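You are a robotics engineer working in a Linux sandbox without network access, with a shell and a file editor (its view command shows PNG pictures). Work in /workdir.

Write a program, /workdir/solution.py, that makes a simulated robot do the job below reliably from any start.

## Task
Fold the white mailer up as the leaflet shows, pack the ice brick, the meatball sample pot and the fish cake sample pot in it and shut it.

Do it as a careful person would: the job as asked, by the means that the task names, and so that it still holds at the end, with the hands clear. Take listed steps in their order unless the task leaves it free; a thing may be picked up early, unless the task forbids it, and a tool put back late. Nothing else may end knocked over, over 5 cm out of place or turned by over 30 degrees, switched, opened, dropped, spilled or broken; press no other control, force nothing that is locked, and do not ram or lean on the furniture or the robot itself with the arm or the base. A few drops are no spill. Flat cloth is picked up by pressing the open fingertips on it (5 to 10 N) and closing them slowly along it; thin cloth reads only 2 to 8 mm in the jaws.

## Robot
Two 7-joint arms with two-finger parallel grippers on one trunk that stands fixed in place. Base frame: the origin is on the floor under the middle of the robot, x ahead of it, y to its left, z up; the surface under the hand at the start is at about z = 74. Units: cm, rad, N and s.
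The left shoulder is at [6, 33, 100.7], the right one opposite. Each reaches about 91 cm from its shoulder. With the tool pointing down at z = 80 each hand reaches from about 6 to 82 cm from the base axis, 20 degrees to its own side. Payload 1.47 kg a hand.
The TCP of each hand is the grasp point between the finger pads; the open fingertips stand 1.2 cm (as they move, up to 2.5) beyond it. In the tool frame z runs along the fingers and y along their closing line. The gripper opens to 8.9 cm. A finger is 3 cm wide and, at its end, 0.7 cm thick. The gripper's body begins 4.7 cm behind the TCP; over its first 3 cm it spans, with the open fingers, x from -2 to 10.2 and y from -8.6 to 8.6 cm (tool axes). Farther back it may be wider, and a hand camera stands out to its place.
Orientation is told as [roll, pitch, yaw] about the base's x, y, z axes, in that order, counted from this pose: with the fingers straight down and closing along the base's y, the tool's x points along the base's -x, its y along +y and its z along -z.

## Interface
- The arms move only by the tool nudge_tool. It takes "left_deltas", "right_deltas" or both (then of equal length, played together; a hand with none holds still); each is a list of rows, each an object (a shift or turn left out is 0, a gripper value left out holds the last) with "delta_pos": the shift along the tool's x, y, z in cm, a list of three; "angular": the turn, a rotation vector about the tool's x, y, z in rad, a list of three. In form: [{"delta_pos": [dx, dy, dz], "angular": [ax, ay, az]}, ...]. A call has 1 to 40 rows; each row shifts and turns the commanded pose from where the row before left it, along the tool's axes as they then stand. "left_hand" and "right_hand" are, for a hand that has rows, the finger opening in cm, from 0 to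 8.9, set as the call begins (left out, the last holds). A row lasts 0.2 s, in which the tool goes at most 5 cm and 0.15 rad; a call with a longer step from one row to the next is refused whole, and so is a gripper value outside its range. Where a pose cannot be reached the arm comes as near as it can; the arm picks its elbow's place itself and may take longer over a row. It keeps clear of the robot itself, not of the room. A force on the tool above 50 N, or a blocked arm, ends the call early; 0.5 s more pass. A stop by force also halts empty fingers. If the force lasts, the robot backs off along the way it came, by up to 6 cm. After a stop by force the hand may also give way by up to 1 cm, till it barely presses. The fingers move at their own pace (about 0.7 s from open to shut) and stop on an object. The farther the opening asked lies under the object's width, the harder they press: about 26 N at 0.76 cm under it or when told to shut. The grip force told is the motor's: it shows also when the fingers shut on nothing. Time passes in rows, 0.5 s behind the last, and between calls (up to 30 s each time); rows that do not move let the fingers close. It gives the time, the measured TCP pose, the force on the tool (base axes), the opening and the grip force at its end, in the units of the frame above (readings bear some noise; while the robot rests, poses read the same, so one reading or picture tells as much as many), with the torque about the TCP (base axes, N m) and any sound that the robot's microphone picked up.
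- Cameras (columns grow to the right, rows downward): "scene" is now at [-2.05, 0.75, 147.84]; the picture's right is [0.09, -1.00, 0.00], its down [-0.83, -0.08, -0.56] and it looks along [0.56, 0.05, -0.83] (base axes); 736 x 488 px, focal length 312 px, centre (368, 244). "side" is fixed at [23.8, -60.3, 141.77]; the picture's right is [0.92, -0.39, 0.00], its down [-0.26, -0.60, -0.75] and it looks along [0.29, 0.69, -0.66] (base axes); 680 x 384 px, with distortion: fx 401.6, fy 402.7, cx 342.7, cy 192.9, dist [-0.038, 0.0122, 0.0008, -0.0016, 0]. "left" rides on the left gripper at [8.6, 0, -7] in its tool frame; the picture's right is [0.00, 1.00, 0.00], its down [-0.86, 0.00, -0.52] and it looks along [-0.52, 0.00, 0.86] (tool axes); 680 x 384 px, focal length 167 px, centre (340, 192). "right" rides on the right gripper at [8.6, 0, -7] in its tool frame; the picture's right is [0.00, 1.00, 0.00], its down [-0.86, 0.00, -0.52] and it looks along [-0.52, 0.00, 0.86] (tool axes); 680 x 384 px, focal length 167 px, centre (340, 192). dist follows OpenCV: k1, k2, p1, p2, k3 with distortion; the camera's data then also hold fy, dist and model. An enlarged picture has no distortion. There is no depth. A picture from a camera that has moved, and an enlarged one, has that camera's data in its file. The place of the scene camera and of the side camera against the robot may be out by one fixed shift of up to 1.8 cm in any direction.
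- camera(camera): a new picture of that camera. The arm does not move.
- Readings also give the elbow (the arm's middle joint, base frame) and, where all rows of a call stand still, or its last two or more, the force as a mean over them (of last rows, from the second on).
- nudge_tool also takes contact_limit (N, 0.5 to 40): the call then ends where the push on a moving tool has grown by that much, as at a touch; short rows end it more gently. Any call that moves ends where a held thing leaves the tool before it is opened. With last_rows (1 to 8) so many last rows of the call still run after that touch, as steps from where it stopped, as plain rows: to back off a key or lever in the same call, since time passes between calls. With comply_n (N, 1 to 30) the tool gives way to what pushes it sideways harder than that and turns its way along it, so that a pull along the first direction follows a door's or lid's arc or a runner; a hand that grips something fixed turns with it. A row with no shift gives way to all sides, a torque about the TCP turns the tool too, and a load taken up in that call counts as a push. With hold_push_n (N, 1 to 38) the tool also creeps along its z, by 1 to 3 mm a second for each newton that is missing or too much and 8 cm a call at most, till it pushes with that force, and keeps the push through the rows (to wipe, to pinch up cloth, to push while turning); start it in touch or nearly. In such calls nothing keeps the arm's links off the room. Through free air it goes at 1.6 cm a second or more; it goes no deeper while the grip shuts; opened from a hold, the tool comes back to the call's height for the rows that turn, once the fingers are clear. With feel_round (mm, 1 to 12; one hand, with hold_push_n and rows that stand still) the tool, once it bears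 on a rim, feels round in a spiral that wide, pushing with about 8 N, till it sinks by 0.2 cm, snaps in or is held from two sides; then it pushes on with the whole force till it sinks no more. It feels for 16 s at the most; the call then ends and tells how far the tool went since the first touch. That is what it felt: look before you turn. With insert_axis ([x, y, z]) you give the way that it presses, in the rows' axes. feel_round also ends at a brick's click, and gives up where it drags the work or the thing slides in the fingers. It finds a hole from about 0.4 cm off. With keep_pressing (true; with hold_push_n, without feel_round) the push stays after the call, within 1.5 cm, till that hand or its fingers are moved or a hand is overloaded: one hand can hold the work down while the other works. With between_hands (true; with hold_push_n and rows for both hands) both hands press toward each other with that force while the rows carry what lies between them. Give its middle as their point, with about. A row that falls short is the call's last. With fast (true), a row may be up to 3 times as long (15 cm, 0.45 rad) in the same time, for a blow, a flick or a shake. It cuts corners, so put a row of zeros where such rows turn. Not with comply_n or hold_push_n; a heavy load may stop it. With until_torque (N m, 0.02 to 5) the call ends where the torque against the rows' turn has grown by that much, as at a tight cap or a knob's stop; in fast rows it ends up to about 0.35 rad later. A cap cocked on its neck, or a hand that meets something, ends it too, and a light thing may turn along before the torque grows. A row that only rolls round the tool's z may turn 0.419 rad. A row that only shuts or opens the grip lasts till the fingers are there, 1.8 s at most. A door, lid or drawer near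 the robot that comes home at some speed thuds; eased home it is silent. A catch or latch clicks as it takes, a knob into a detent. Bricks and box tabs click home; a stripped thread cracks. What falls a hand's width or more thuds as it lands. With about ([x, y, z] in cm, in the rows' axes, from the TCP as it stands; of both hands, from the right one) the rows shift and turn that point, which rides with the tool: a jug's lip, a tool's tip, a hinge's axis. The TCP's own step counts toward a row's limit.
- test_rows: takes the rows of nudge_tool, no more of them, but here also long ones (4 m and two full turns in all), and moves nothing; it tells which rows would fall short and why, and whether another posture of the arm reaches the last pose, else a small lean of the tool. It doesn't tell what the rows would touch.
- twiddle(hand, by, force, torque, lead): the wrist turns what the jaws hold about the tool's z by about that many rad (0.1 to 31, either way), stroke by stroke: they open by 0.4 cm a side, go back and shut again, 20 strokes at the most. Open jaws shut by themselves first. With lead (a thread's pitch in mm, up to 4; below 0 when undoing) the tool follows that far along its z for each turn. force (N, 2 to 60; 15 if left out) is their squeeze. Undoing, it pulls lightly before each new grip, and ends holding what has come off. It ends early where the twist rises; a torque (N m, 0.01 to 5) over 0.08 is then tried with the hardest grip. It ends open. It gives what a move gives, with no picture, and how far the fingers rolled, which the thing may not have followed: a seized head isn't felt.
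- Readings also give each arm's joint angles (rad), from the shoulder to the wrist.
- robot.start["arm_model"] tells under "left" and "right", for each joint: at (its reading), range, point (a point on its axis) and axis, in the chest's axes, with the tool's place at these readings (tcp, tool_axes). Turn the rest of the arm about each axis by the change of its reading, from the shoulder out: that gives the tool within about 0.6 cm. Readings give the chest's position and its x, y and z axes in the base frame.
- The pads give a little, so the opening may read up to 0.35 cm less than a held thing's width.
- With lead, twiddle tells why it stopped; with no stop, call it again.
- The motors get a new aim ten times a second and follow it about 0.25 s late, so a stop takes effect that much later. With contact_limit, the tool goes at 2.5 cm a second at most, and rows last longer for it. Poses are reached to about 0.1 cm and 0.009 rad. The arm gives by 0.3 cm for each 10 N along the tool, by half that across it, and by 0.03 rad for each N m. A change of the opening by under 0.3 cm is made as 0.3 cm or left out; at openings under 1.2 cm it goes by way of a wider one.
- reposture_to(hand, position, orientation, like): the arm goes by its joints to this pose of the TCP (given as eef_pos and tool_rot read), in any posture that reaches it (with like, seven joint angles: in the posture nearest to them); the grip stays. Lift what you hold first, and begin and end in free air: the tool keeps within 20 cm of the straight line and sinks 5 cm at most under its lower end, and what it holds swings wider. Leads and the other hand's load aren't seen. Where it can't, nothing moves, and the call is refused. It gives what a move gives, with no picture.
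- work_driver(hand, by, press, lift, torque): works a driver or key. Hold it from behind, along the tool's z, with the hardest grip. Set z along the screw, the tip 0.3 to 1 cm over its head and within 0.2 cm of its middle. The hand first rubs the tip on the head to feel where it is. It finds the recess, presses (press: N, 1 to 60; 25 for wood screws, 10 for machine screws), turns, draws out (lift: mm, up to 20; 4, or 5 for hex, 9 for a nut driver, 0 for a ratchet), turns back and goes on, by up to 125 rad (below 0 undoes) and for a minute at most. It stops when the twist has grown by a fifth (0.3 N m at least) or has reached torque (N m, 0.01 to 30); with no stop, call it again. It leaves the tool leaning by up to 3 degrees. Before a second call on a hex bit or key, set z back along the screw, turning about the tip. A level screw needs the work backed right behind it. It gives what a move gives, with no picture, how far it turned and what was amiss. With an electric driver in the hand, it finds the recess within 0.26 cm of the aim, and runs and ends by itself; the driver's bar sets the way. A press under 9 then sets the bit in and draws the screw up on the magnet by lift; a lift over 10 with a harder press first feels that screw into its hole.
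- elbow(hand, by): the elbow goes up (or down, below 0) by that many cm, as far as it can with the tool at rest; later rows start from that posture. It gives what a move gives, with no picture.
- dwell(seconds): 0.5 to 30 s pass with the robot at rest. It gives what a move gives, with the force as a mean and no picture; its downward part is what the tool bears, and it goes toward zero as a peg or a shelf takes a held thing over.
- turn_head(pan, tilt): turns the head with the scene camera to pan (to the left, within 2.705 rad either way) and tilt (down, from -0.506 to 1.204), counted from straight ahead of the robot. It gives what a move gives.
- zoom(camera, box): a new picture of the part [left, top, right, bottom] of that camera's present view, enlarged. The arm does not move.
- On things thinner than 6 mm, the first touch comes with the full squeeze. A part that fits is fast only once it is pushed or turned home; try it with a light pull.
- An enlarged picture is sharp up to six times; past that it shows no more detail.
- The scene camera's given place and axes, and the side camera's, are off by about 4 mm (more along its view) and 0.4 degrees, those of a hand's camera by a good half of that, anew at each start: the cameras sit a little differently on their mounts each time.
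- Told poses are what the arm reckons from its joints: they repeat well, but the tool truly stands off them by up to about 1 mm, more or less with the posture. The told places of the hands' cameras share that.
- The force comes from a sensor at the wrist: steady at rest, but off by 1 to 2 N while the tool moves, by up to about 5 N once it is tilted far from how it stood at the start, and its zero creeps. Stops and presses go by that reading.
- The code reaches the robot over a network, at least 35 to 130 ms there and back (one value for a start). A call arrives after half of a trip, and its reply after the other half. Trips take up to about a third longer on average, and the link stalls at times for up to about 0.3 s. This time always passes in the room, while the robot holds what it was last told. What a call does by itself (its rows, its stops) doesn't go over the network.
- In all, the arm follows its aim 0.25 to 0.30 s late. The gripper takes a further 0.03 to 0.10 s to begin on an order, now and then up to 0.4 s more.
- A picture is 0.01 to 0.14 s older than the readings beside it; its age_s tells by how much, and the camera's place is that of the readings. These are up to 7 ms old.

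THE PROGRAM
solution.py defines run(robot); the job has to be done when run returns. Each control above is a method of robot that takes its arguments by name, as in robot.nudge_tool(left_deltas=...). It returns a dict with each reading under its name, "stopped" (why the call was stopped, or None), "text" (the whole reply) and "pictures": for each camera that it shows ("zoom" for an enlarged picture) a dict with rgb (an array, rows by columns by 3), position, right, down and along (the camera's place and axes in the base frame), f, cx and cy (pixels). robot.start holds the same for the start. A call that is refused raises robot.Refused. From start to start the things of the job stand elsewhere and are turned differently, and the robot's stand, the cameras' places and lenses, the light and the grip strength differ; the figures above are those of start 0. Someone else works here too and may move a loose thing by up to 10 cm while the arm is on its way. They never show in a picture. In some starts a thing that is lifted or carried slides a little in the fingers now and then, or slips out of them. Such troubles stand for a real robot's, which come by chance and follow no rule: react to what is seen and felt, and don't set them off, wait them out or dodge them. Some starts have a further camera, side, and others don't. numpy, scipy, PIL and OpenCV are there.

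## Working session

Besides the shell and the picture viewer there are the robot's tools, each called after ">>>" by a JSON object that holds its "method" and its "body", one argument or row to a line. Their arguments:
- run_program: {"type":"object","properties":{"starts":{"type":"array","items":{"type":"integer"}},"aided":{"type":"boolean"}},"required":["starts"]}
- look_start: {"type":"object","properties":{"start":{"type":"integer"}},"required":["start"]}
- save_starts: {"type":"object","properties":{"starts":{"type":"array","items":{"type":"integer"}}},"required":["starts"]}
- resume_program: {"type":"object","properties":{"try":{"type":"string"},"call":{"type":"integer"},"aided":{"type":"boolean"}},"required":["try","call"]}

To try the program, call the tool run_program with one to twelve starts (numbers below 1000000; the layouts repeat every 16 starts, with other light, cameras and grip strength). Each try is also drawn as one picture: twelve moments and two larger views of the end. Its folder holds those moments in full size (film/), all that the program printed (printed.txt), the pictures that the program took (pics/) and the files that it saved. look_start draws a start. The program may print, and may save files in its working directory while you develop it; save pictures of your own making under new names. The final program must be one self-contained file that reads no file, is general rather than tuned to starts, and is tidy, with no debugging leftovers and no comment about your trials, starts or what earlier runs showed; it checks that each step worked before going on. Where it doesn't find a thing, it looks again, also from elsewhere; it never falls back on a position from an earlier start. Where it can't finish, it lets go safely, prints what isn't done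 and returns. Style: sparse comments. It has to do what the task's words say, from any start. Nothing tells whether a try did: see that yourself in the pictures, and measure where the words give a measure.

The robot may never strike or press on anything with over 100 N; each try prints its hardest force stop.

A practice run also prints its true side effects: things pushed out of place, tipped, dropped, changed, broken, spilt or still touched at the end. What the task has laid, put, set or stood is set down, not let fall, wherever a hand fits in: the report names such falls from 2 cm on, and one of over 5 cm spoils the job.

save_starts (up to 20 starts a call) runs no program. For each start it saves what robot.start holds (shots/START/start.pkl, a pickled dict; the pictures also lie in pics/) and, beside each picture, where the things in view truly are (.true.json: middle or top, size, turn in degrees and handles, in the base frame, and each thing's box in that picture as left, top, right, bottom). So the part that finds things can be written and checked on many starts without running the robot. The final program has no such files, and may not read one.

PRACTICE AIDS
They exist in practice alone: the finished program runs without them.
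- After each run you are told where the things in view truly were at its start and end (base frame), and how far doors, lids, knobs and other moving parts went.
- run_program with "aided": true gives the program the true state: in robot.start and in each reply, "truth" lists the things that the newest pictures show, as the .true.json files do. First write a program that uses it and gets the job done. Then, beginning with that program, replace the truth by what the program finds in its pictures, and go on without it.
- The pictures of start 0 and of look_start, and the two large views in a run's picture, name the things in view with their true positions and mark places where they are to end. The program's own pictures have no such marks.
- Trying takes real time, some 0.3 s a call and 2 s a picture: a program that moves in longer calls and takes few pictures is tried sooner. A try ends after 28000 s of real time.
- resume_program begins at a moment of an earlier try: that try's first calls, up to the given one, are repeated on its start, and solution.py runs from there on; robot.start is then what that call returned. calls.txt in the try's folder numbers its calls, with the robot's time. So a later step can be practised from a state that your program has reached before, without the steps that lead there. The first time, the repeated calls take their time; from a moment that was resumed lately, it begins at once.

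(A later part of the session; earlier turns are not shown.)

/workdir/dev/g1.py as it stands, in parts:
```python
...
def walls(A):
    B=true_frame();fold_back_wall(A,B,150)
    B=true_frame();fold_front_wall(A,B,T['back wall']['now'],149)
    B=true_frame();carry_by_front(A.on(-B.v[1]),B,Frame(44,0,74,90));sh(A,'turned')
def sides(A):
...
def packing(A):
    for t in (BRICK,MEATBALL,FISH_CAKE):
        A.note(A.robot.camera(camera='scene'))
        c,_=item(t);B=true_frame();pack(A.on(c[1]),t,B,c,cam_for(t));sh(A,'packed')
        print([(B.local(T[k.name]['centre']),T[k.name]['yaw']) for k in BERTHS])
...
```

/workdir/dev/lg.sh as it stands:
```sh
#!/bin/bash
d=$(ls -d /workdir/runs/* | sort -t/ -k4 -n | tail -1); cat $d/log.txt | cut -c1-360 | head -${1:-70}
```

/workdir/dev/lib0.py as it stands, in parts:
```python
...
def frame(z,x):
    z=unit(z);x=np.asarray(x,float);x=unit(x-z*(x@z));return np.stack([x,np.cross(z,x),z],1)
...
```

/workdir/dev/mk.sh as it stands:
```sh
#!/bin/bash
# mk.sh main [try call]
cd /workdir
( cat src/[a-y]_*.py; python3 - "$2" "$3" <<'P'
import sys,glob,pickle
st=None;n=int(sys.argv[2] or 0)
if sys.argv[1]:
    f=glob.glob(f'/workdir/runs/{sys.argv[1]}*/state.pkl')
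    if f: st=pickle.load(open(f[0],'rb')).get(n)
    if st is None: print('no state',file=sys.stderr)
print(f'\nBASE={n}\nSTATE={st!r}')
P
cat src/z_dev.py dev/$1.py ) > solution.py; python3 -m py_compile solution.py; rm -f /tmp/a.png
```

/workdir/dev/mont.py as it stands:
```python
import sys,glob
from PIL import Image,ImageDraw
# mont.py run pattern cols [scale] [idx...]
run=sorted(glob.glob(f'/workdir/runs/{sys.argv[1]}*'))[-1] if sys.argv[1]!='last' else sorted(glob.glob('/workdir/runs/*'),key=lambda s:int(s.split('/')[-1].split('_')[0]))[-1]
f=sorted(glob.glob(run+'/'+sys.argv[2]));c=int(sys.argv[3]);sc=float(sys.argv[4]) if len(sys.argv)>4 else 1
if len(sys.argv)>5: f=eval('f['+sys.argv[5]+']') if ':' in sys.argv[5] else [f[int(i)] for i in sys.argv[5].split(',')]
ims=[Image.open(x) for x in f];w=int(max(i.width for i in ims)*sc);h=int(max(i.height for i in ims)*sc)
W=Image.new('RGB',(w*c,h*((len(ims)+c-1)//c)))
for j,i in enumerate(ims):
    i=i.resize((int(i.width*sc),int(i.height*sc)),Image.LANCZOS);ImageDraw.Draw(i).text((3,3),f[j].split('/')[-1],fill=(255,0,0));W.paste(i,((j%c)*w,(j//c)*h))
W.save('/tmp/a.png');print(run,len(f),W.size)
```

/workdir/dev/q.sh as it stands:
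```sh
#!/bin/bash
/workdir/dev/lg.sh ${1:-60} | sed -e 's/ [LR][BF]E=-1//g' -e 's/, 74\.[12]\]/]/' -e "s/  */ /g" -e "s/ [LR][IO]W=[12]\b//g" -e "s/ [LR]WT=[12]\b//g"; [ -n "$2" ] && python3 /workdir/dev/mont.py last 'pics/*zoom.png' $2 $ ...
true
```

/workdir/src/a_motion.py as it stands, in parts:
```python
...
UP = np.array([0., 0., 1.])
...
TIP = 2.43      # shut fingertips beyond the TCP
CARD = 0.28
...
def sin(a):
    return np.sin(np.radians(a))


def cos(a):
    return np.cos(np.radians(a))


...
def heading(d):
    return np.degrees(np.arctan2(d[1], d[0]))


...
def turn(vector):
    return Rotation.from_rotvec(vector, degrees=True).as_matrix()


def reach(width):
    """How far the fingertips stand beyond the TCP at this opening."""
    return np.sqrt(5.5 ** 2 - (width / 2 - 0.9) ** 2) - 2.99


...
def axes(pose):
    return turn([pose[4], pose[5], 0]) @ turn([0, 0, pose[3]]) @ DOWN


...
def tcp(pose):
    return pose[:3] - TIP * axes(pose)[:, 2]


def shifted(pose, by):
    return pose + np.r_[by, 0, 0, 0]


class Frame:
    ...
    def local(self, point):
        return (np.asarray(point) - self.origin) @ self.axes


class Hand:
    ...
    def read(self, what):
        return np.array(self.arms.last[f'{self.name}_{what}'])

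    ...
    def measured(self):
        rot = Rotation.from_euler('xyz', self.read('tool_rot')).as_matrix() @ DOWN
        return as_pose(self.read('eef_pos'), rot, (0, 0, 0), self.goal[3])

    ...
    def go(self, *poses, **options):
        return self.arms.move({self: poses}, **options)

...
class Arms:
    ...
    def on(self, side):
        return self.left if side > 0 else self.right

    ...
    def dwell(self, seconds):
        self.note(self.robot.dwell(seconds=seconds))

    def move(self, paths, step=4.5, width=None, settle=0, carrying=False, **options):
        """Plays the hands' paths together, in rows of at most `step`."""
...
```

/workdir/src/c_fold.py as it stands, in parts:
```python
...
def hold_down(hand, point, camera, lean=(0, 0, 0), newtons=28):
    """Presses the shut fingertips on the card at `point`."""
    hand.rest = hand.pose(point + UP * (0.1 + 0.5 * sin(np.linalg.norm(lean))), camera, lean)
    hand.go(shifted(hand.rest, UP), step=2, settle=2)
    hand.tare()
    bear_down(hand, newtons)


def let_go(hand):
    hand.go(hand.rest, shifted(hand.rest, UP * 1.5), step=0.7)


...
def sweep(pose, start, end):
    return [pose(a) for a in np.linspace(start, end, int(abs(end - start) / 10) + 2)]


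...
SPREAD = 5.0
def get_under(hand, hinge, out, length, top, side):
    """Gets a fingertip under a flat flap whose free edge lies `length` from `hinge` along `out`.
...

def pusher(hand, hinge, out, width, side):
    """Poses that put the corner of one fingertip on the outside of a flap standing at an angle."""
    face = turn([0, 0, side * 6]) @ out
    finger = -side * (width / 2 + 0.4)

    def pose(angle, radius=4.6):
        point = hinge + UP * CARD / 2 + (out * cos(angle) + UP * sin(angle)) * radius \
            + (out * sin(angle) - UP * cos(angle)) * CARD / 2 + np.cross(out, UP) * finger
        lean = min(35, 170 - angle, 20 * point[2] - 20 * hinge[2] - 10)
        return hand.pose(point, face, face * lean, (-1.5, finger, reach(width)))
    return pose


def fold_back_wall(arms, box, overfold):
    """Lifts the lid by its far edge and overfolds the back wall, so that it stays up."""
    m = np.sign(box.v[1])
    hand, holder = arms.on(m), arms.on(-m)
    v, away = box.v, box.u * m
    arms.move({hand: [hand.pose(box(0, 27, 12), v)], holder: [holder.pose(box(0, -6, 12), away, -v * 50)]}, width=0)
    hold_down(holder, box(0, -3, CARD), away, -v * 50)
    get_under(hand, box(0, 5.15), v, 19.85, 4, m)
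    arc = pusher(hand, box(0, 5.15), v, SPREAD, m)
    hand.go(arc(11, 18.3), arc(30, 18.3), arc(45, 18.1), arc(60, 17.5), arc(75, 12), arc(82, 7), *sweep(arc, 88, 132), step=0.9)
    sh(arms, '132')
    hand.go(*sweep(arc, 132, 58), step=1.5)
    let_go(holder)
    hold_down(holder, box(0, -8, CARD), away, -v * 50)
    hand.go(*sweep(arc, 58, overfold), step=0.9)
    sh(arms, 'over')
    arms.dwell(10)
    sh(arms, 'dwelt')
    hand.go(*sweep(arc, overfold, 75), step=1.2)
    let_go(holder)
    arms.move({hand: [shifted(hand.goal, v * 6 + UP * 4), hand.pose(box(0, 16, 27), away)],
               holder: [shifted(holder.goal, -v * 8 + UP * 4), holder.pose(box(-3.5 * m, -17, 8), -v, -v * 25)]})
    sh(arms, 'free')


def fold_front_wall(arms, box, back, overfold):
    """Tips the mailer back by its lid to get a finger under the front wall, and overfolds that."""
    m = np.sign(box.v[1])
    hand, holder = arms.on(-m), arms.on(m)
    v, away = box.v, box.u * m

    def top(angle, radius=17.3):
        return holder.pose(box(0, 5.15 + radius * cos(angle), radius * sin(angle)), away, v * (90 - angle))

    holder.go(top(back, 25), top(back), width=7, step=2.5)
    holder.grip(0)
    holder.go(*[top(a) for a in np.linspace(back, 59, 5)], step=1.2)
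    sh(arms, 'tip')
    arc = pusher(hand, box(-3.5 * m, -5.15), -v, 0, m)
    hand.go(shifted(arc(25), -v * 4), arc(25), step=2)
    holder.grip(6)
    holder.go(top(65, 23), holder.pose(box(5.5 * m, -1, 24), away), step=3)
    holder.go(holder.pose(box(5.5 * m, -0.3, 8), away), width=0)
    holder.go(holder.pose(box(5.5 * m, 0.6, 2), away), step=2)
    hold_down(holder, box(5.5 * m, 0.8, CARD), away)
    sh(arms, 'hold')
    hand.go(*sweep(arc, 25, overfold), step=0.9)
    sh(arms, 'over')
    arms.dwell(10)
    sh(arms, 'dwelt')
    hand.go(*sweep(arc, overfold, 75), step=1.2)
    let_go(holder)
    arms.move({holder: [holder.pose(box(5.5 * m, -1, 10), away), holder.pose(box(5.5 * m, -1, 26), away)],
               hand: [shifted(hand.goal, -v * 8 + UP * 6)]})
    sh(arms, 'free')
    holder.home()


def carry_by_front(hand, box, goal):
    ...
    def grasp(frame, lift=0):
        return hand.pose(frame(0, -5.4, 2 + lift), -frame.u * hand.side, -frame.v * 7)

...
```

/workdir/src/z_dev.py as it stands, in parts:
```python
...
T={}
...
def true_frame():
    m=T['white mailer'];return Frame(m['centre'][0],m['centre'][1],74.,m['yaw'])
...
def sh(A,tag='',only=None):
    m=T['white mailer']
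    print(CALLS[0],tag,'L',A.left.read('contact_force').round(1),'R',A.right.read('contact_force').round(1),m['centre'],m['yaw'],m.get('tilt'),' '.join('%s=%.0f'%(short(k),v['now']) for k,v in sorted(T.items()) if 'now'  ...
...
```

```bash
cd /workdir; dev/q.sh 110 | cut -c1-170
```

```text
{'name': 'ice brick', 'centre': [48.2, -25.8, 75.0], 'size': [5.2, 7.5, 2.0], 'yaw': -89.0, 'tilt': 0, 'foot_top_z': [74.0, 76.0], 'call': 2}
5 took 5.22 L [-0.1 0.6 0.1] R [0.1 0.2 0.3] [44.2, 3.7] -1.0 0 
(array([ 50.1, -43.1, 74. ]), -90.0)
30 took 4.51 L [ 0.1 -0.1 0.8] R [-0.2 -0.3 -0.1] [44.2, 3.7] -1.0 0 
(array([58. , 37.9, 74. ]), -31.0)
40 took 4.51 L [-0.1 0.2 0.1] R [-0.3 0. -0.2] [44.2, 3.7] -1.0 0 
(array([36.2, 44. , 74. ]), 129.0)
55 pressed L [-2. 1.6 7. ] R [-1.8 -1.1 6.5] [44.2, 3.7] -1.0 0 
56 dragged L [-0.1 3.2 8.2] R [-0.8 1.9 4.9] [44.3, 0.8] 0.0 0 
59 O2 L [-0.3 0.6 0.4] R [-0.5 0.5 0.1] [44.2, 0.7] 0.0 0 
69 edge [ 0. -0.01 0.1 ] [0.01 0.15 0.02] L [0.3 4.1 0. ] R [-1.6 0. 28.9] [44.2, 0.7] 0.0 0 
70 walk L [0.7 3.8 0.6] R [-2.2 -4.5 30.6] [44.3, 0.5] 0.0 0 BW=6 lid=8 TF=3
72 132 L [-0.3 1.9 3.3] R [-1.7 -3.7 29.7] [44.3, 0.5] 0.0 0 BW=128 FW=1 lid=1 TF=1
77 over L [-4.4 8.1 10.2] R [-1.5 1.1 25.9] [44.3, 0.2] 1.0 0 BW=140 LBE=-4 lid=1 RBE=-4 TF=1
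78 dwelt L [-1.7 5.1 6.5] R [-2. 0.4 26.8] [44.3, 0.2] 1.0 0 BW=1423 lid=13 TF=1
81 free L [-0.2 0.5 0.3] R [-0.4 -0.2 -0.7] [44.3, 0.2] 1.0 0 BW=84 lid=1 TF=1
84 tip L [0. 0.4 0.4] R [-0.1 -0.1 0. ] [44.4, 0.4, 75.4] 1.0 14 BW=73
92 hold L [ 2. 0.1 26.4] R [-0.5 -0.7 -0.2] [44.3, 0.8] -1.0 0 BW=73 FW=2
93 over L [ 1.8 -0.2 26.3] R [-0.2 -0.7 -0.2] [44.3, 0.8] -1.0 0 BW=73 FW=2
94 dwelt L [ 1.6 0.4 26.8] R [-0.4 -0.4 -0.1] [44.3, 0.8] -1.0 0 BW=73 FW=2
97 free L [-0.4 0.1 -0.1] R [-0.3 -0.4 -0.2] [44.3, 0.8] -1.0 0 BW=73 FW=2
105 turned L [-0.1 0.2 -0.3] R [-0.1 -0.3 0.2] [44.4, 1.1] 1.0 0 BW=72 FW=2
112 held L [-0.1 0.5 0. ] R [-0.8 -0.4 14.2] [44.4, 1.1, 74.3] 1.0 2 BW=72 FW=2
TROUBLE a move ended early: left hand out of reach, approached as far as the arm can: row 10 (row 10: the arm is stretched; short by 1.0 cm and 0.035 rad)
113 L [0. 0.7 0.3] R [-1.1 -0.3 14.7] [44.4, 1.1, 74.3] 1.0 2 BW=72 FW=2
```

```bash
cd /workdir; python3 - <<'E'
s=open('src/c_fold.py').read()
s=s.replace("""def pusher(hand, hinge, out, width, side):
    \"\"\"Poses that put the corner of one fingertip on the outside of a flap standing at an angle.\"\"\"
    face = turn([0, 0, side * 6]) @ out
    finger = -side * (width / 2 + 0.4)
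""","""def pusher(hand, hinge, out, width, side):
    \"\"\"Poses that put the corner of one fingertip on the outside of a flap standing at an angle.\"\"\"
    face = turn([0, 0, side * 6]) @ out
    finger = -side * (width / 2 + 0.4)
""")
s=s.replace("""    hand.go(*sweep(arc, 58, overfold), step=0.9)
    sh(arms, 'over')
    arms.dwell(10)
    sh(arms, 'dwelt')
    hand.go(*sweep(arc, overfold, 75), step=1.2)
    let_go(holder)
    arms.move({hand: [shifted(hand.goal, v * 6 + UP * 4), hand.pose(box(0, 16, 27), away)],
               holder: [shifted(holder.goal, -v * 8 + UP * 4), holder.pose(box(-3.5 * m, -17, 8), -v, -v * 25)]})
""","""    hand.go(*sweep(arc, 58, overfold), step=0.9)
    aim = overfold
    for _ in range(4):
        arms.dwell(4)
        # The arms give and the blank creeps, so the angle is taken from where both hands really are.
        pose = hand.measured()
        tip = box.local(tcp(pose) + axes(pose) @ (-1.5, -m * (SPREAD / 2 + 0.4), reach(SPREAD)))
        crept = (holder.measured() - holder.rest)[:3] @ v
        angle = heading((tip[1] - crept - 5.15, tip[2] - CARD / 2)) + 1.7
        sh(arms, f'aim {aim:.0f} angle {angle:.1f} crept {crept:.2f}')
        if angle > overfold - 1 or np.linalg.norm(hand.load) > 16:
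            break
        aim += min(1.7 * (overfold - angle), 6)
        hand.go(arc(aim), step=0.4)
    arms.dwell(6)
    sh(arms, 'dwelt')
    hand.go(*sweep(arc, aim, 75), step=1.2)
    let_go(holder)
    arms.move({hand: [shifted(hand.goal, v * 6 + UP * 4), hand.pose(box(0, 16, 27), away)],
               holder: [shifted(holder.goal, -v * 8 + UP * 4)]})
""")
s=s.replace("""    holder.go(top(back, 25), top(back), width=7, step=2.5)
""","""    def arc(angle):
        radius = np.interp(angle, (15, 60, 120), (3.0, 3.9, 4.3))
        point = box(-3.5 * m, -5.15 - radius * cos(angle) - sin(angle) * CARD / 2, radius * sin(angle) + (1 - cos(angle)) * CARD / 2)
        return hand.pose(point, away, -v * np.interp(angle, (60, 120), (50, 42)), (0, -m * 0.4, TIP))

    hand.go(shifted(arc(15), -v * 6 + UP * 3))
    holder.go(top(back, 25), top(back), width=7, step=2.5)
""")
s=s.replace("""    arc = pusher(hand, box(-3.5 * m, -5.15), -v, 0, m)
    hand.go(shifted(arc(25), -v * 4), arc(25), step=2)
""","""    hand.go(shifted(arc(15), -v * 4), arc(15), step=2)
    sh(arms, 'under')
""")
s=s.replace("""    hand.go(*sweep(arc, 25, overfold), step=0.9)
    sh(arms, 'over')
    arms.dwell(10)
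    sh(arms, 'dwelt')
    hand.go(*sweep(arc, overfold, 75), step=1.2)""","""    hand.go(*sweep(arc, 15, overfold), step=0.9)
    sh(arms, 'over')
    arms.dwell(8)
    sh(arms, 'dwelt')
    hand.go(*sweep(arc, overfold, 60), step=1.2)""")
s=s.replace("frame(0, -5.4, 2 + lift), -frame.u * hand.side, -frame.v * 7)","frame(0, -5.65, 2 + lift), -frame.u * hand.side, -frame.v * 14)")
open('src/c_fold.py','w').write(s)
E
sed -i 's/fold_back_wall(A,B,150)/fold_back_wall(A,B,145)/; s/\[.now.\],149)/["now"],136)/' dev/g1.py
cat >> dev/g1.py <<'E'
def main(A):
    walls(A);sides(A);packing(A)
E
sed -i 's/ -e "s\/ \[LR\]WT=\[12\]\\b\/\/g"/ -e "s\/ [LR]WT=[12]\\b\/\/g"/; s/ \[LR\]\[BF\]E=-1\/\//\ [LR][BF]E=-1\\b\/\//' dev/q.sh; cat dev/q.sh; dev/mk.sh g1 043 59
```

```text
#!/bin/bash
/workdir/dev/lg.sh ${1:-60} | sed -e 's/ [LR][BF]E=-1\b//g' -e 's/, 74\.[12]\]/]/' -e "s/  */ /g" -e "s/ [LR][IO]W=[12]\b//g" -e "s/ [LR]WT=[12]\b//g"; [ -n "$2" ] && python3 /workdir/dev/mont.py last 'pics/*zoom.png' $2 ${3:-0.65} 2>/dev/null
true
```

>>> {"method": "resume_program", "body": {
  "try": "043_start12",
  "call": 59,
  "aided": true
}}

```text
start 12: the program ran to its end; ended at 173 s after 34 calls; force stops 1, the hardest at 50 N; side effects: sample box flap is still touched; picture: runs/044_start12/film.png
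truly, at the start (base frame, cm): white mailer middle [44.2, 3.7, 74.1], turned -1.0 degrees; ice brick middle [48.2, -25.8, 75.0], turned -89.0 degrees; white mailer inside top [44.2, 4.1, 74.3], turned -1.0 degrees; meatball sample pot middle [48.3, 36.9, 75.1], turned -32.0 degrees; fish cake sample pot middle [33.8, 36.5, 75.1], turned 129.0 degrees; white mailer front wall middle [44.1, -4.1, 74.1], turned to 0.0 degrees (shut 90.0, open 0.0); white mailer right front ear middle [55.3, -4.1, 74.1], turned to -0.0 degrees (shut 90.0, open 0.0); white mailer left front ear middle [32.8, -3.8, 74.1], turned to -0.0 degrees (shut 90.0, open 0.0); white mailer right outer wall middle [56.2, 3.5, 74.1], turned to -0.0 degrees (shut 90.0, open 0.0); white mailer tuck flap middle [44.4, 26.4, 74.1], turned to -0.0 degrees (shut 90.0, open 0.0); white mailer right wall top middle [59.1, 3.5, 74.1], turned to -0.0 degrees (shut 90.0, open 0.0); white mailer left outer wall middle [32.2, 3.8, 74.1], turned to -0.0 degrees (shut 90.0, open 0.0); white mailer right lid wing middle [54.5, 19.1, 74.1], turned to 0.0 degrees (shut 90.0, open 0.0); white mailer back wall middle [44.2, 11.5, 74.1], turned to -0.0 degrees (shut 90.0, open 0.0); white mailer right inner wall middle [62.0, 3.5, 74.1], turned to -0.0 degrees (shut 90.0, open 0.0); white mailer left wall top middle [29.2, 3.9, 74.1], turned to -0.0 degrees (shut 90.0, open 0.0)
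truly, at the end (base frame, cm): white mailer middle [44.3, 0.5, 75.3], turned 1.0 degrees; ice brick middle [50.1, -43.1, 75.0], turned -90.0 degrees; white mailer inside top [44.3, 0.9, 75.4], turned 1.0 degrees; meatball sample pot middle [58.0, 37.9, 75.1], turned -31.0 degrees; fish cake sample pot middle [36.2, 44.0, 75.1], turned 129.0 degrees; white mailer tuck flap middle [44.1, 14.5, 89.3], turned to -0.2 degrees (shut 90.0, open 0.0); white mailer front wall middle [44.4, -7.1, 77.1], turned to 0.0 degrees (shut 90.0, open 0.0); white mailer lid middle [44.1, 10.8, 83.0], turned to 0.0 degrees (shut 90.0, open 0.0); white mailer left front ear middle [33.2, -7.2, 77.1], turned to 0.1 degrees (shut 90.0, open 0.0); white mailer right lid wing middle [54.3, 10.9, 83.1], turned to 0.1 degrees (shut 90.0, open 0.0); white mailer left lid wing middle [34.0, 10.6, 83.1], turned to 0.1 degrees (shut 90.0, open 0.0); white mailer left outer wall middle [32.3, 0.3, 75.4], turned to 0.3 degrees (shut 90.0, open 0.0); white mailer right front ear middle [55.7, -6.8, 77.1], turned to 0.1 degrees (shut 90.0, open 0.0); white mailer back wall middle [44.2, 6.9, 76.5], turned to 72.3 degrees (shut 90.0, open 0.0); white mailer left wall top middle [29.3, 0.2, 75.4], turned to -0.0 degrees (shut 90.0, open 0.0); white mailer left inner wall middle [26.4, 0.2, 75.4], turned to -0.0 degrees (shut 90.0, open 0.0)
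truly, parts that move: white mailer front wall turns from 90 (shut) to 0 (open) degrees: 0 at the start, 0 to 1.4 on the way, 0 at the end; white mailer right front ear turns from 90 (shut) to 0 (open) degrees: -0 at the start, -0 to 0.1 on the way, 0.1 at the end; white mailer left front ear turns from 90 (shut) to 0 (open) degrees: -0 at the start, -0 to 0.1 on the way, 0.1 at the end; white mailer right outer wall turns from 90 (shut) to 0 (open) degrees: -0 at the start, -0 to 0.8 on the way, 0 at the end; white mailer tuck flap turns from 90 (shut) to 0 (open) degrees: -0 at the start, -0.2 to 3.1 on the way, -0.2 at the end; white mailer right wall top turns from 90 (shut) to 0 (open) degrees: -0 at the start, -0 to -0 on the way, -0 at the end; white mailer left outer wall turns from 90 (shut) to 0 (open) degrees: -0 at the start, -0 to 0.6 on the way, 0.3 at the end; white mailer right lid wing turns from 90 (shut) to 0 (open) degrees: 0 at the start, 0 to 0.1 on the way, 0.1 at the end
```

```bash
cd /workdir; dev/q.sh 110 | cut -c1-170
```

```text
72 edge [ 0. -0.14 0.09] [0.03 0.26 0.01] L [ 0.3 5.2 -0.1] R [-1.4 -0.2 29.1] [44.2, 0.7] 0.0 0 
73 walk L [-0.3 5.4 1.2] R [-2. -5. 30.7] [44.3, 0.4] 0.0 0 BW=6 lid=9 TF=3
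75 132 L [-0.1 2.4 3.3] R [-1.1 -3.9 29.5] [44.3, 0.4] 0.0 0 BW=127 FW=1 lid=1 TF=1
82 aim 145 angle 143.0 crept -0.05 L [-0.9 3.3 4.8] R [-0.2 1.1 25.9] [44.3, 0.2] 1.0 0 BW=138 LBE=-6 lid=1 RBE=-6 TF=1
84 aim 148 angle 145.6 crept -0.05 L [-1.6 3.9 6. ] R [-0.2 1.2 25.6] [44.3, 0.2] 1.0 0 BW=141 LBE=-10 lid=1 RBE=-10 TF=1
85 dwelt L [-1.4 3.7 6. ] R [-0.3 1. 25.9] [44.3, 0.2] 1.0 0 BW=141 LBE=-10 lid=1 RBE=-10 TF=1
88 free L [0.2 0.4 0. ] R [-0.2 -0.7 -0.3] [44.3, 0.2] 1.0 0 BW=83 lid=1 TF=1
92 tip L [-0.4 0.5 0.3] R [-0.6 -0.6 -0.4] [44.3, 0.4, 75.4] 1.0 13 BW=72
TROUBLE a move ended early: stopped in row 4 (right hand): the force on the tool passed its limit at 50 N (the readings are from after the stop); the commanded pose is no
93 L [0. 0.2 0.2] R [-0.2 -1. 1.9] [44.3, 0.5, 75.3] 1.0 13 BW=72
```

```bash
cd /workdir; python3 - <<'E'
s=open('src/c_fold.py').read()
a=s.index("def fold_back_wall");b=s.index("def fold_front_wall")
s=s[:a]+'''def raise_back_wall(arms, box):
    """Lifts the lid by its far edge, which folds the back wall up."""
    m = np.sign(box.v[1])
    hand, holder = arms.on(m), arms.on(-m)
    v, away = box.v, box.u * m
    arms.move({hand: [hand.pose(box(0, 27, 12), v)], holder: [holder.pose(box(0, -6, 12), away, -v * 50)]}, width=0)
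    hold_down(holder, box(0, -3, CARD), away, -v * 50)
    get_under(hand, box(0, 5.15), v, 19.85, 4, m)
    arc = pusher(hand, box(0, 5.15), v, SPREAD, m)
    hand.go(arc(11, 18.3), arc(30, 18.3), arc(45, 18.1), arc(60, 17.5), arc(75, 12), arc(82, 7), *sweep(arc, 88, 132), step=0.9)
    sh(arms, '132')
    hand.go(*sweep(arc, 132, 50), step=1.5)
    let_go(holder)


def overfold_back_wall(arms, box, overfold):
    """Card springs back by two fifths, so the wall is folded far past upright and held there."""
    m = np.sign(box.v[1])
    hand, holder = arms.on(m), arms.on(-m)
    arc = pusher(hand, box(0, 5.15), box.v, SPREAD, m)
    hold_down(holder, box(0, -8, CARD), box.u * m, -box.v * 50)
    hand.go(*sweep(arc, 55, overfold), step=0.9)
    arms.dwell(10)
    sh(arms, 'dwelt')
    hand.go(*sweep(arc, overfold, 60), step=1.2)
    let_go(holder)
    sh(arms, 'free')


'''+s[b:]
s=s.replace("""    def arc(angle):
        radius = np.interp(angle, (15, 60, 120), (3.0, 3.9, 4.3))""","""    def arc(angle):
        radius = np.interp(angle, (22, 60, 120), (3.4, 3.9, 4.3))""").replace("(60, 120), (50, 42)","(60, 120), (47, 42)").replace("arc(15)","arc(22)").replace("sweep(arc, 15,","sweep(arc, 22,")
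s=s.replace("""    hand.go(shifted(arc(22), -v * 6 + UP * 3))
""","""    arms.move({holder: [shifted(holder.goal, v * 6 + UP * 4), holder.pose(box(0, 16, 27), away)],
               hand: [shifted(hand.goal, -v * 8 + UP * 4), shifted(arc(22), -v * 6 + UP * 3)]})
""")
open('src/c_fold.py','w').write(s)
s=open('dev/g1.py').read()
s=s.replace("B=true_frame();fold_back_wall(A,B,145)","""B=true_frame();raise_back_wall(A,B);aim=149
    for _ in range(3):
        overfold_back_wall(A,true_frame(),aim);a=T['back wall']['now']
        if a>=85: break
        aim+=(86.5-a)*1.9""")
open('dev/g1.py','w').write(s)
E
dev/mk.sh g1 043 59
```

```text
(no output)
```

>>> {"method": "resume_program", "body": {
  "try": "043_start12",
  "call": 59,
  "aided": true
}}

```text
start 12: the program ran to its end; ended at 542 s after 215 calls; force stops 0; side effects: none; picture: runs/045_start12/film.png
truly, at the start (base frame, cm): white mailer middle [44.2, 3.7, 74.1], turned -1.0 degrees; ice brick middle [48.2, -25.8, 75.0], turned -89.0 degrees; white mailer inside top [44.2, 4.1, 74.3], turned -1.0 degrees; meatball sample pot middle [48.3, 36.9, 75.1], turned -32.0 degrees; fish cake sample pot middle [33.8, 36.5, 75.1], turned 129.0 degrees; white mailer front wall middle [44.1, -4.1, 74.1], turned to 0.0 degrees (shut 90.0, open 0.0); white mailer right front ear middle [55.3, -4.1, 74.1], turned to -0.0 degrees (shut 90.0, open 0.0); white mailer left front ear middle [32.8, -3.8, 74.1], turned to -0.0 degrees (shut 90.0, open 0.0); white mailer right outer wall middle [56.2, 3.5, 74.1], turned to -0.0 degrees (shut 90.0, open 0.0); white mailer tuck flap middle [44.4, 26.4, 74.1], turned to -0.0 degrees (shut 90.0, open 0.0); white mailer right wall top middle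 [59.1, 3.5, 74.1], turned to -0.0 degrees (shut 90.0, open 0.0); white mailer left outer wall middle [32.2, 3.8, 74.1], turned to -0.0 degrees (shut 90.0, open 0.0); white mailer right lid wing middle [54.5, 19.1, 74.1], turned to 0.0 degrees (shut 90.0, open 0.0); white mailer back wall middle [44.2, 11.5, 74.1], turned to -0.0 degrees (shut 90.0, open 0.0); white mailer right inner wall middle [62.0, 3.5, 74.1], turned to -0.0 degrees (shut 90.0, open 0.0); white mailer left wall top middle [29.2, 3.9, 74.1], turned to -0.0 degrees (shut 90.0, open 0.0)
truly, at the end (base frame, cm): white mailer middle [43.7, -0.1, 74.1], turned 90.0 degrees; ice brick middle [43.4, -4.6, 75.3], turned -88.0 degrees; white mailer inside top [43.3, -0.1, 74.3], turned 90.0 degrees; meatball sample pot middle [41.1, 1.8, 75.4], turned -31.0 degrees; fish cake sample pot middle [45.3, 3.9, 75.4], turned 128.0 degrees; white mailer right inner wall middle [43.6, 11.7, 79.8], turned to 60.0 degrees (shut 90.0, open 0.0); white mailer left inner wall middle [43.8, -11.6, 79.9], turned to 60.4 degrees (shut 90.0, open 0.0); white mailer left lid wing middle [36.9, -10.3, 84.4], turned to 0.1 degrees (shut 90.0, open 0.0); white mailer right lid wing middle [36.8, 9.9, 84.4], turned to 0.1 degrees (shut 90.0, open 0.0); white mailer right wall top middle [43.6, 13.5, 77.7], turned to 39.8 degrees (shut 90.0, open 0.0); white mailer left wall top middle [43.8, -13.6, 77.9], turned to 40.0 degrees (shut 90.0, open 0.0); white mailer right front ear middle [47.3, 9.3, 77.2], turned to 80.2 degrees (shut 90.0, open 0.0); white mailer left front ear middle [47.4, -9.4, 77.2], turned to 82.0 degrees (shut 90.0, open 0.0); white mailer right outer wall middle [43.6, 11.3, 75.8], turned to 37.6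 degrees (shut 90.0, open 0.0); white mailer left outer wall middle [43.7, -11.5, 75.9], turned to 40.4 degrees (shut 90.0, open 0.0); white mailer right back ear middle [40.2, 9.1, 77.0], turned to 82.2 degrees (shut 90.0, open 0.0)
truly, parts that move: white mailer front wall turns from 90 (shut) to 0 (open) degrees: 0 at the start, 0 to 126.8 on the way, 74.6 at the end; white mailer right front ear turns from 90 (shut) to 0 (open) degrees: -0 at the start, -0 to 137.3 on the way, 80.2 at the end; white mailer left front ear turns from 90 (shut) to 0 (open) degrees: -0 at the start, -0 to 140.8 on the way, 82 at the end; white mailer right outer wall turns from 90 (shut) to 0 (open) degrees: -0 at the start, -0 to 90.4 on the way, 37.6 at the end; white mailer tuck flap turns from 90 (shut) to 0 (open) degrees: -0 at the start, -0 to 3.4 on the way, 0 at the end; white mailer right wall top turns from 90 (shut) to 0 (open) degrees: -0 at the start, -0 to 74.7 on the way, 39.8 at the end; white mailer left outer wall turns from 90 (shut) to 0 (open) degrees: -0 at the start, -0 to 90.3 on the way, 40.4 at the end; white mailer right lid wing turns from 90 (shut) to 0 (open) degrees: 0 at the start, 0 to 0.1 on the way, 0.1 at the end
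```

```bash
cd /workdir; dev/q.sh 110 | cut -c1-170
```

```text
71 edge [ 0. -0.17 0.12] [-0.02 0.28 0.01] L [0.4 6. 0.1] R [-1.4 -0.1 28.7] [44.2, 0.7] 0.0 0 
72 walk L [-0.1 4.7 1. ] R [-1.8 -4.8 29.9] [44.3, 0.4] 0.0 0 BW=5 lid=9 TF=3
74 132 L [-0.3 1.9 3.5] R [-1.1 -3.3 30.7] [44.3, 0.4] 0.0 0 BW=127 FW=1 lid=1 TF=1
81 dwelt L [-1.6 7.4 5. ] R [-0.8 -0.7 27. ] [44.3, 0.2] 0.0 0 BW=145 LBE=-20 lid=1 RBE=-20 TF=1
83 free L [-0.2 0.5 0.3] R [-0.7 -0.6 -0.5] [44.3, 0.2] 0.0 0 BW=85 LBE=-8 lid=1 RBE=-8 TF=1
87 tip L [-0.2 0.7 1. ] R [-0.2 -0.9 -0.1] [44.3, 0.4, 75.5] 0.0 15 BW=74 LBE=-8 RBE=-8
88 under L [-0.3 0.3 0. ] R [-0.5 -0.6 0. ] [44.3, 0.4, 75.5] 0.0 15 BW=74
95 hold L [ 2.5 0.3 29.4] R [-1.9 -2.3 -4.5] [44.1, 0.6] -2.0 0 BW=74 FW=35 RBE=-8
96 over L [ 2.5 0. 29.4] R [ 1.1 -2.3 3.8] [44.1, 0.6] -2.0 0 BW=74 FW=126 RBE=-8
97 dwelt L [ 2.1 0.4 29.5] R [ 0.9 -1.7 3.8] [44.1, 0.6] -2.0 0 BW=74 FW=127 RBE=-8
100 free L [-0.1 0.3 -0.4] R [-0.7 -0.8 0. ] [44.1, 0.6] -2.0 0 BW=74 FW=74
108 turned L [-0.3 0.2 0.1] R [0.1 0.1 0. ] [44.0, 0.0] 90.0 0 LBE=-8 RBE=-8
114 held L [-0.2 0.5 0.4] R [-0.9 0.7 15. ] [44.1, 0.0] 90.0 0 BW=74 FW=91 LBE=-8
117 ear L [0.5 1.1 0.6] R [-1.2 -0.7 14.3] [44.0, -0.1] 90.0 0 BW=76 FW=91 RBE=140
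119 rel L [-0.2 0.6 0.3] R [0.8 1. 9.7] [44.0, -0.2] 90.0 0 BW=75 FW=91 LBE=-8 RBE=82
121 ear L [-1.3 0.9 0.5] R [-0.3 -0.7 11.5] [44.1, -0.2] 90.0 0 BW=75 FW=91 RBE=82 RFE=137
123 rel L [0.1 0.4 0.2] R [-1.2 -2.1 13.1] [44.0, -0.2] 90.0 0 BW=75 FW=91 LBE=-8 RBE=72 RFE=80
140 ear L [-0.9 1.7 14.6] R [ 0.5 -1.1 0.4] [43.8, 0.1] 90.0 0 BW=77 FW=91 LBE=134 RBE=72 RFE=80
142 rel L [-1.2 1.5 13.1] R [-0.5 -0.3 -0.4] [43.8, 0.2] 90.0 0 BW=75 FW=90 LBE=78 RBE=72 RFE=80
144 ear L [-1.2 1. 12. ] R [-1.2 -1.3 0.3] [43.8, 0.2] 90.0 0 BW=75 FW=90 LBE=78 LFE=141 RBE=72 RFE=80
146 rel L [-0.2 1.6 10.6] R [-0.4 -0.5 0.3] [43.8, 0.2] 90.0 0 BW=75 FW=90 LBE=78 LFE=82 RBE=72 RFE=80
148 tilt L [-0.2 0.8 0.5] R [-0.7 -0.3 -0.2] [43.9, 0.1, 75.4] 90.0 7 BW=75 FW=84 LFE=82 RBE=72 RFE=80 ROW=4
152 down L [-0.2 -0.1 14.3] R [-0.5 -0.6 -0.8] [43.8, 0.0] 90.0 0 BW=76 FW=90 LBE=78 LFE=82 LIW=5 LOW=11 LWT=6 RBE=72 RFE=80
154 raised L [-1.1 1.8 16. ] R [-0.1 -0.1 -0.1] [43.8, 0.0] 90.0 0 BW=76 FW=90 LFE=86 RBE=72 RFE=80
157 erect L [-0.6 0. 13.9] R [-0.2 -0.5 0. ] [43.8, 0.1] 90.0 0 BW=85 FW=90 LBE=78 LFE=85 lid=1 RBE=72 RFE=80
161 r0 L [ 0.4 0.7 12.6] R [ 0.3 -0.3 3.2] [43.7, 0.1] 90.0 0 FW=90 LBE=85 LFE=88 LIW=16 LOW=72 LWT=30 RBE=72 RFE=80
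162 r113 L [ 0.9 0.3 11.5] R [-0.9 0. 2.9] [43.7, 0.1] 90.0 0 BW=81 FW=90 LBE=90 LFE=90 LIW=53 LOW=90 LWT=64 RBE=72 RFE=80
164 r128 4.66 L [ 0.5 0.4 12.7] R [-0.2 0.4 1.7] [43.7, 0.1] 90.0 0 BW=81 LIW=66 LWT=66
166 r140 4.25 L [ 0.4 0.9 12.2] R [-0.7 0.8 1.2] [43.7, 0.1] 90.0 0 BW=81 LIW=76 LWT=68
168 r152 3.44 L [ 0.5 0.8 11.5] R [-0.5 0.8 1. ] [43.7, 0.1] 90.0 0 BW=81 LIW=85 LWT=69
170 r164 2.48 L [ 0.5 0.6 11.5] R [-0.9 1.1 0.9] [43.7, 0.1] 90.0 0 BW=81 LIW=94 LWT=73
172 r174 1.7 L [ 0.5 -0.7 10.8] R [-0.2 1.5 0. ] [43.7, 0.0] 90.0 0 LIW=105 LWT=70
174 pinch 0.93 L [ 0.2 -0.3 11.1] R [-0.3 -0.4 -0.2] [43.7, 0.0] 90.0 0 FW=90 LBE=90 LFE=90 LIW=111 LOW=90 LWT=70 RBE=72 RFE=80
180 press L [ 0.3 0. 10.1] R [-1.7 -0.2 9.7] [43.7, 0.1] 90.0 0 FW=90 LBE=80 LFE=83 LIW=79 LOW=29 LWT=47 RBE=72 RFE=80
181 free L [ 0.2 1.8 12.1] R [-0.5 0.3 0.4] [43.6, 0.1] 90.0 0 BW=82 FW=90 LFE=85 LIW=60 RBE=72 RFE=80
194 tilt L [-0.6 0.4 0.4] R [-0.1 0.4 0.5] [43.9, -0.1, 75.1] 90.0 6 BW=80 FW=89 LBE=78 LFE=84 LIW=60 LOW=41 LWT=40 lid=1
198 down L [-0.4 1.3 -0.2] R [-2.1 -0.3 15.2] [43.9, -0.1] 90.0 0 FW=90 LBE=78 LFE=86 LIW=60 LOW=41 LWT=40 RBE=72 RFE=80 RIW=6 ROW=11 RWT=6
200 raised L [-0.4 0.5 0.7] R [ 0.2 0.4 14. ] [43.9, -0.1] 90.0 0 BW=78 FW=90 LBE=78 LFE=86 LIW=60 LOW=41 LWT=40 lid=1 RFE=86
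204 r0 L [-0.3 1.4 0.3] R [-0.6 0.4 14. ] [43.9, -0.1] 90.0 0 FW=90 LBE=78 LFE=86 LIW=60 LOW=41 LWT=40 RFE=90 RIW=5 ROW=90 RWT=6
205 r113 L [-0.3 0.7 3. ] R [-0.2 0. 13.6] [43.9, -0.2] 90.0 0 FW=90 LFE=86 LIW=60 LOW=41 LWT=40 RBE=93 RFE=90 RIW=50 ROW=90 RWT=66
207 r128 4.77 L [-0.5 0.5 2.1] R [-0.6 0.9 14.3] [43.9, -0.2] 90.0 0 LIW=60 LWT=40 RIW=58 RWT=73
209 r140 4.22 L [-1.6 -0.3 1.6] R [-0.5 0.2 13.7] [43.9, -0.2] 90.0 0 LIW=60 LWT=40 RIW=69 RWT=74
211 r152 3.44 L [-0.1 -0.7 1.3] R [-0.2 0.8 14. ] [43.9, -0.1] 90.0 0 LIW=60 LWT=40 RIW=82 RWT=72
213 r164 2.55 L [-0.4 -0.7 1. ] R [-0.1 0.8 12.9] [43.9, -0.1] 90.0 0 LIW=60 LWT=40 RIW=94 RWT=71
215 r174 1.7 L [-0.6 -1.4 1.2] R [-1.3 1.4 14.3] [43.9, -0.1] 90.0 0 LIW=60 LWT=40 RIW=104 RWT=70
217 pinch 0.93 L [0.4 3. 1.2] R [-0.8 1.1 12.8] [43.9, -0.1] 90.0 0 FW=90 LBE=78 LFE=86 LIW=60 LOW=41 LWT=40 RBE=90 RFE=90 RIW=111 ROW=90 RWT=69
223 press L [0.4 0.3 1.4] R [-0.5 0.1 11.9] [43.9, -0.2] 90.0 0 FW=90 LFE=86 LIW=60 LOW=41 LWT=40 RBE=82 RFE=82 RIW=82 ROW=22 RWT=49
224 free L [-0.2 1. 0.6] R [1.4 1.8 9.7] [43.9, -0.2] 90.0 0 BW=81 FW=90 LBE=78 LFE=85 LIW=60 LOW=41 LWT=40 lid=1 RIW=60
228 sides L [-0.8 0.5 0.7] R [-0.4 0.1 0.4] [43.8, -0.1] 90.0 0 LIW=60 LWT=40 lid=1 RBE=82 RFE=80 RIW=60 ROW=38 RWT=40
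234 lowered L [-0.3 0.6 0.6] R [-0.5 0.4 -0.2] [43.8, -0.1] 90.0 0 BW=80 FW=75 LBE=78 LFE=82 LIW=67 LOW=43 LWT=44 lid=1 RFE=80
243 set L [-0.6 0.6 0.7] R [-0.4 0.3 0.5] [43.8, -0.2] 89.0 0 BW=80 FW=75 LBE=78 LFE=82 LIW=70 LOW=29 LWT=44 lid=1 RIW=60
245 packed L [0.1 0.5 0.9] R [-0.4 -0.1 -0.5] [43.8, -0.2] 89.0 0 LIW=60 LWT=40 lid=1 RBE=82 RFE=80 RIW=60 ROW=38 RWT=40
[(array([-4.3, 0.3, 1.3]), -90.0), (array([ 38. , -14.2, 1.1]), -31.0), (array([44.1, 7.6, 1.1]), 129.0)]
251 lowered L [-0.1 0.8 0.4] R [-0.6 0.3 0. ] [43.8, -0.2] 89.0 0 BW=80 FW=75 LBE=78 LFE=82 lid=1 RBE=82 RFE=80 RIW=61 ROW=48 RWT=41
258 set L [-0.3 0.9 0.7] R [-0.5 0.1 0. ] [43.8, -0.2] 89.0 0 BW=80 FW=75 LBE=78 LFE=82 lid=1 RBE=82 RFE=80 RIW=60 ROW=44 RWT=40
260 packed L [-0.7 0.4 0.8] R [-0.7 0.2 -0.1] [43.8, -0.2] 89.0 0 LFE=82 LIW=60 LOW=40 LWT=40 RBE=82 RFE=80 RIW=60 ROW=44 RWT=40
[(array([-4.4 , 0.22, 1.3 ]), -89.0), (array([1.96, 2.53, 1.4 ]), -32.0), (array([44.06, 8.37, 1.1 ]), 129.0)]
266 lowered L [-0.3 0.4 1.1] R [-0.8 0.2 -0.4] [43.8, -0.2] 89.0 0 BW=80 FW=75 LBE=78 LFE=82 lid=1 RBE=82 RFE=80 RIW=65 ROW=42 RWT=43
272 set L [-0.7 0.7 0.9] R [-0.8 0.2 -0.5] [43.7, -0.1] 90.0 0 BW=80 FW=75 LBE=78 LFE=82 lid=1 RBE=82 RFE=80 RIW=63 ROW=34 RWT=41
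274 packed L [-0.3 0.6 0.3] R [-0.6 0.1 -0.4] [43.7, -0.1] 90.0 0 LFE=82 LIW=60 LOW=40 LWT=40 RBE=82 RFE=80 RIW=60 ROW=38 RWT=40
[(array([-4.41, 0.32, 1.3 ]), -88.0), (array([1.95, 2.73, 1.4 ]), -31.0), (array([ 4.13, -1.43, 1.4 ]), 128.0)]
```

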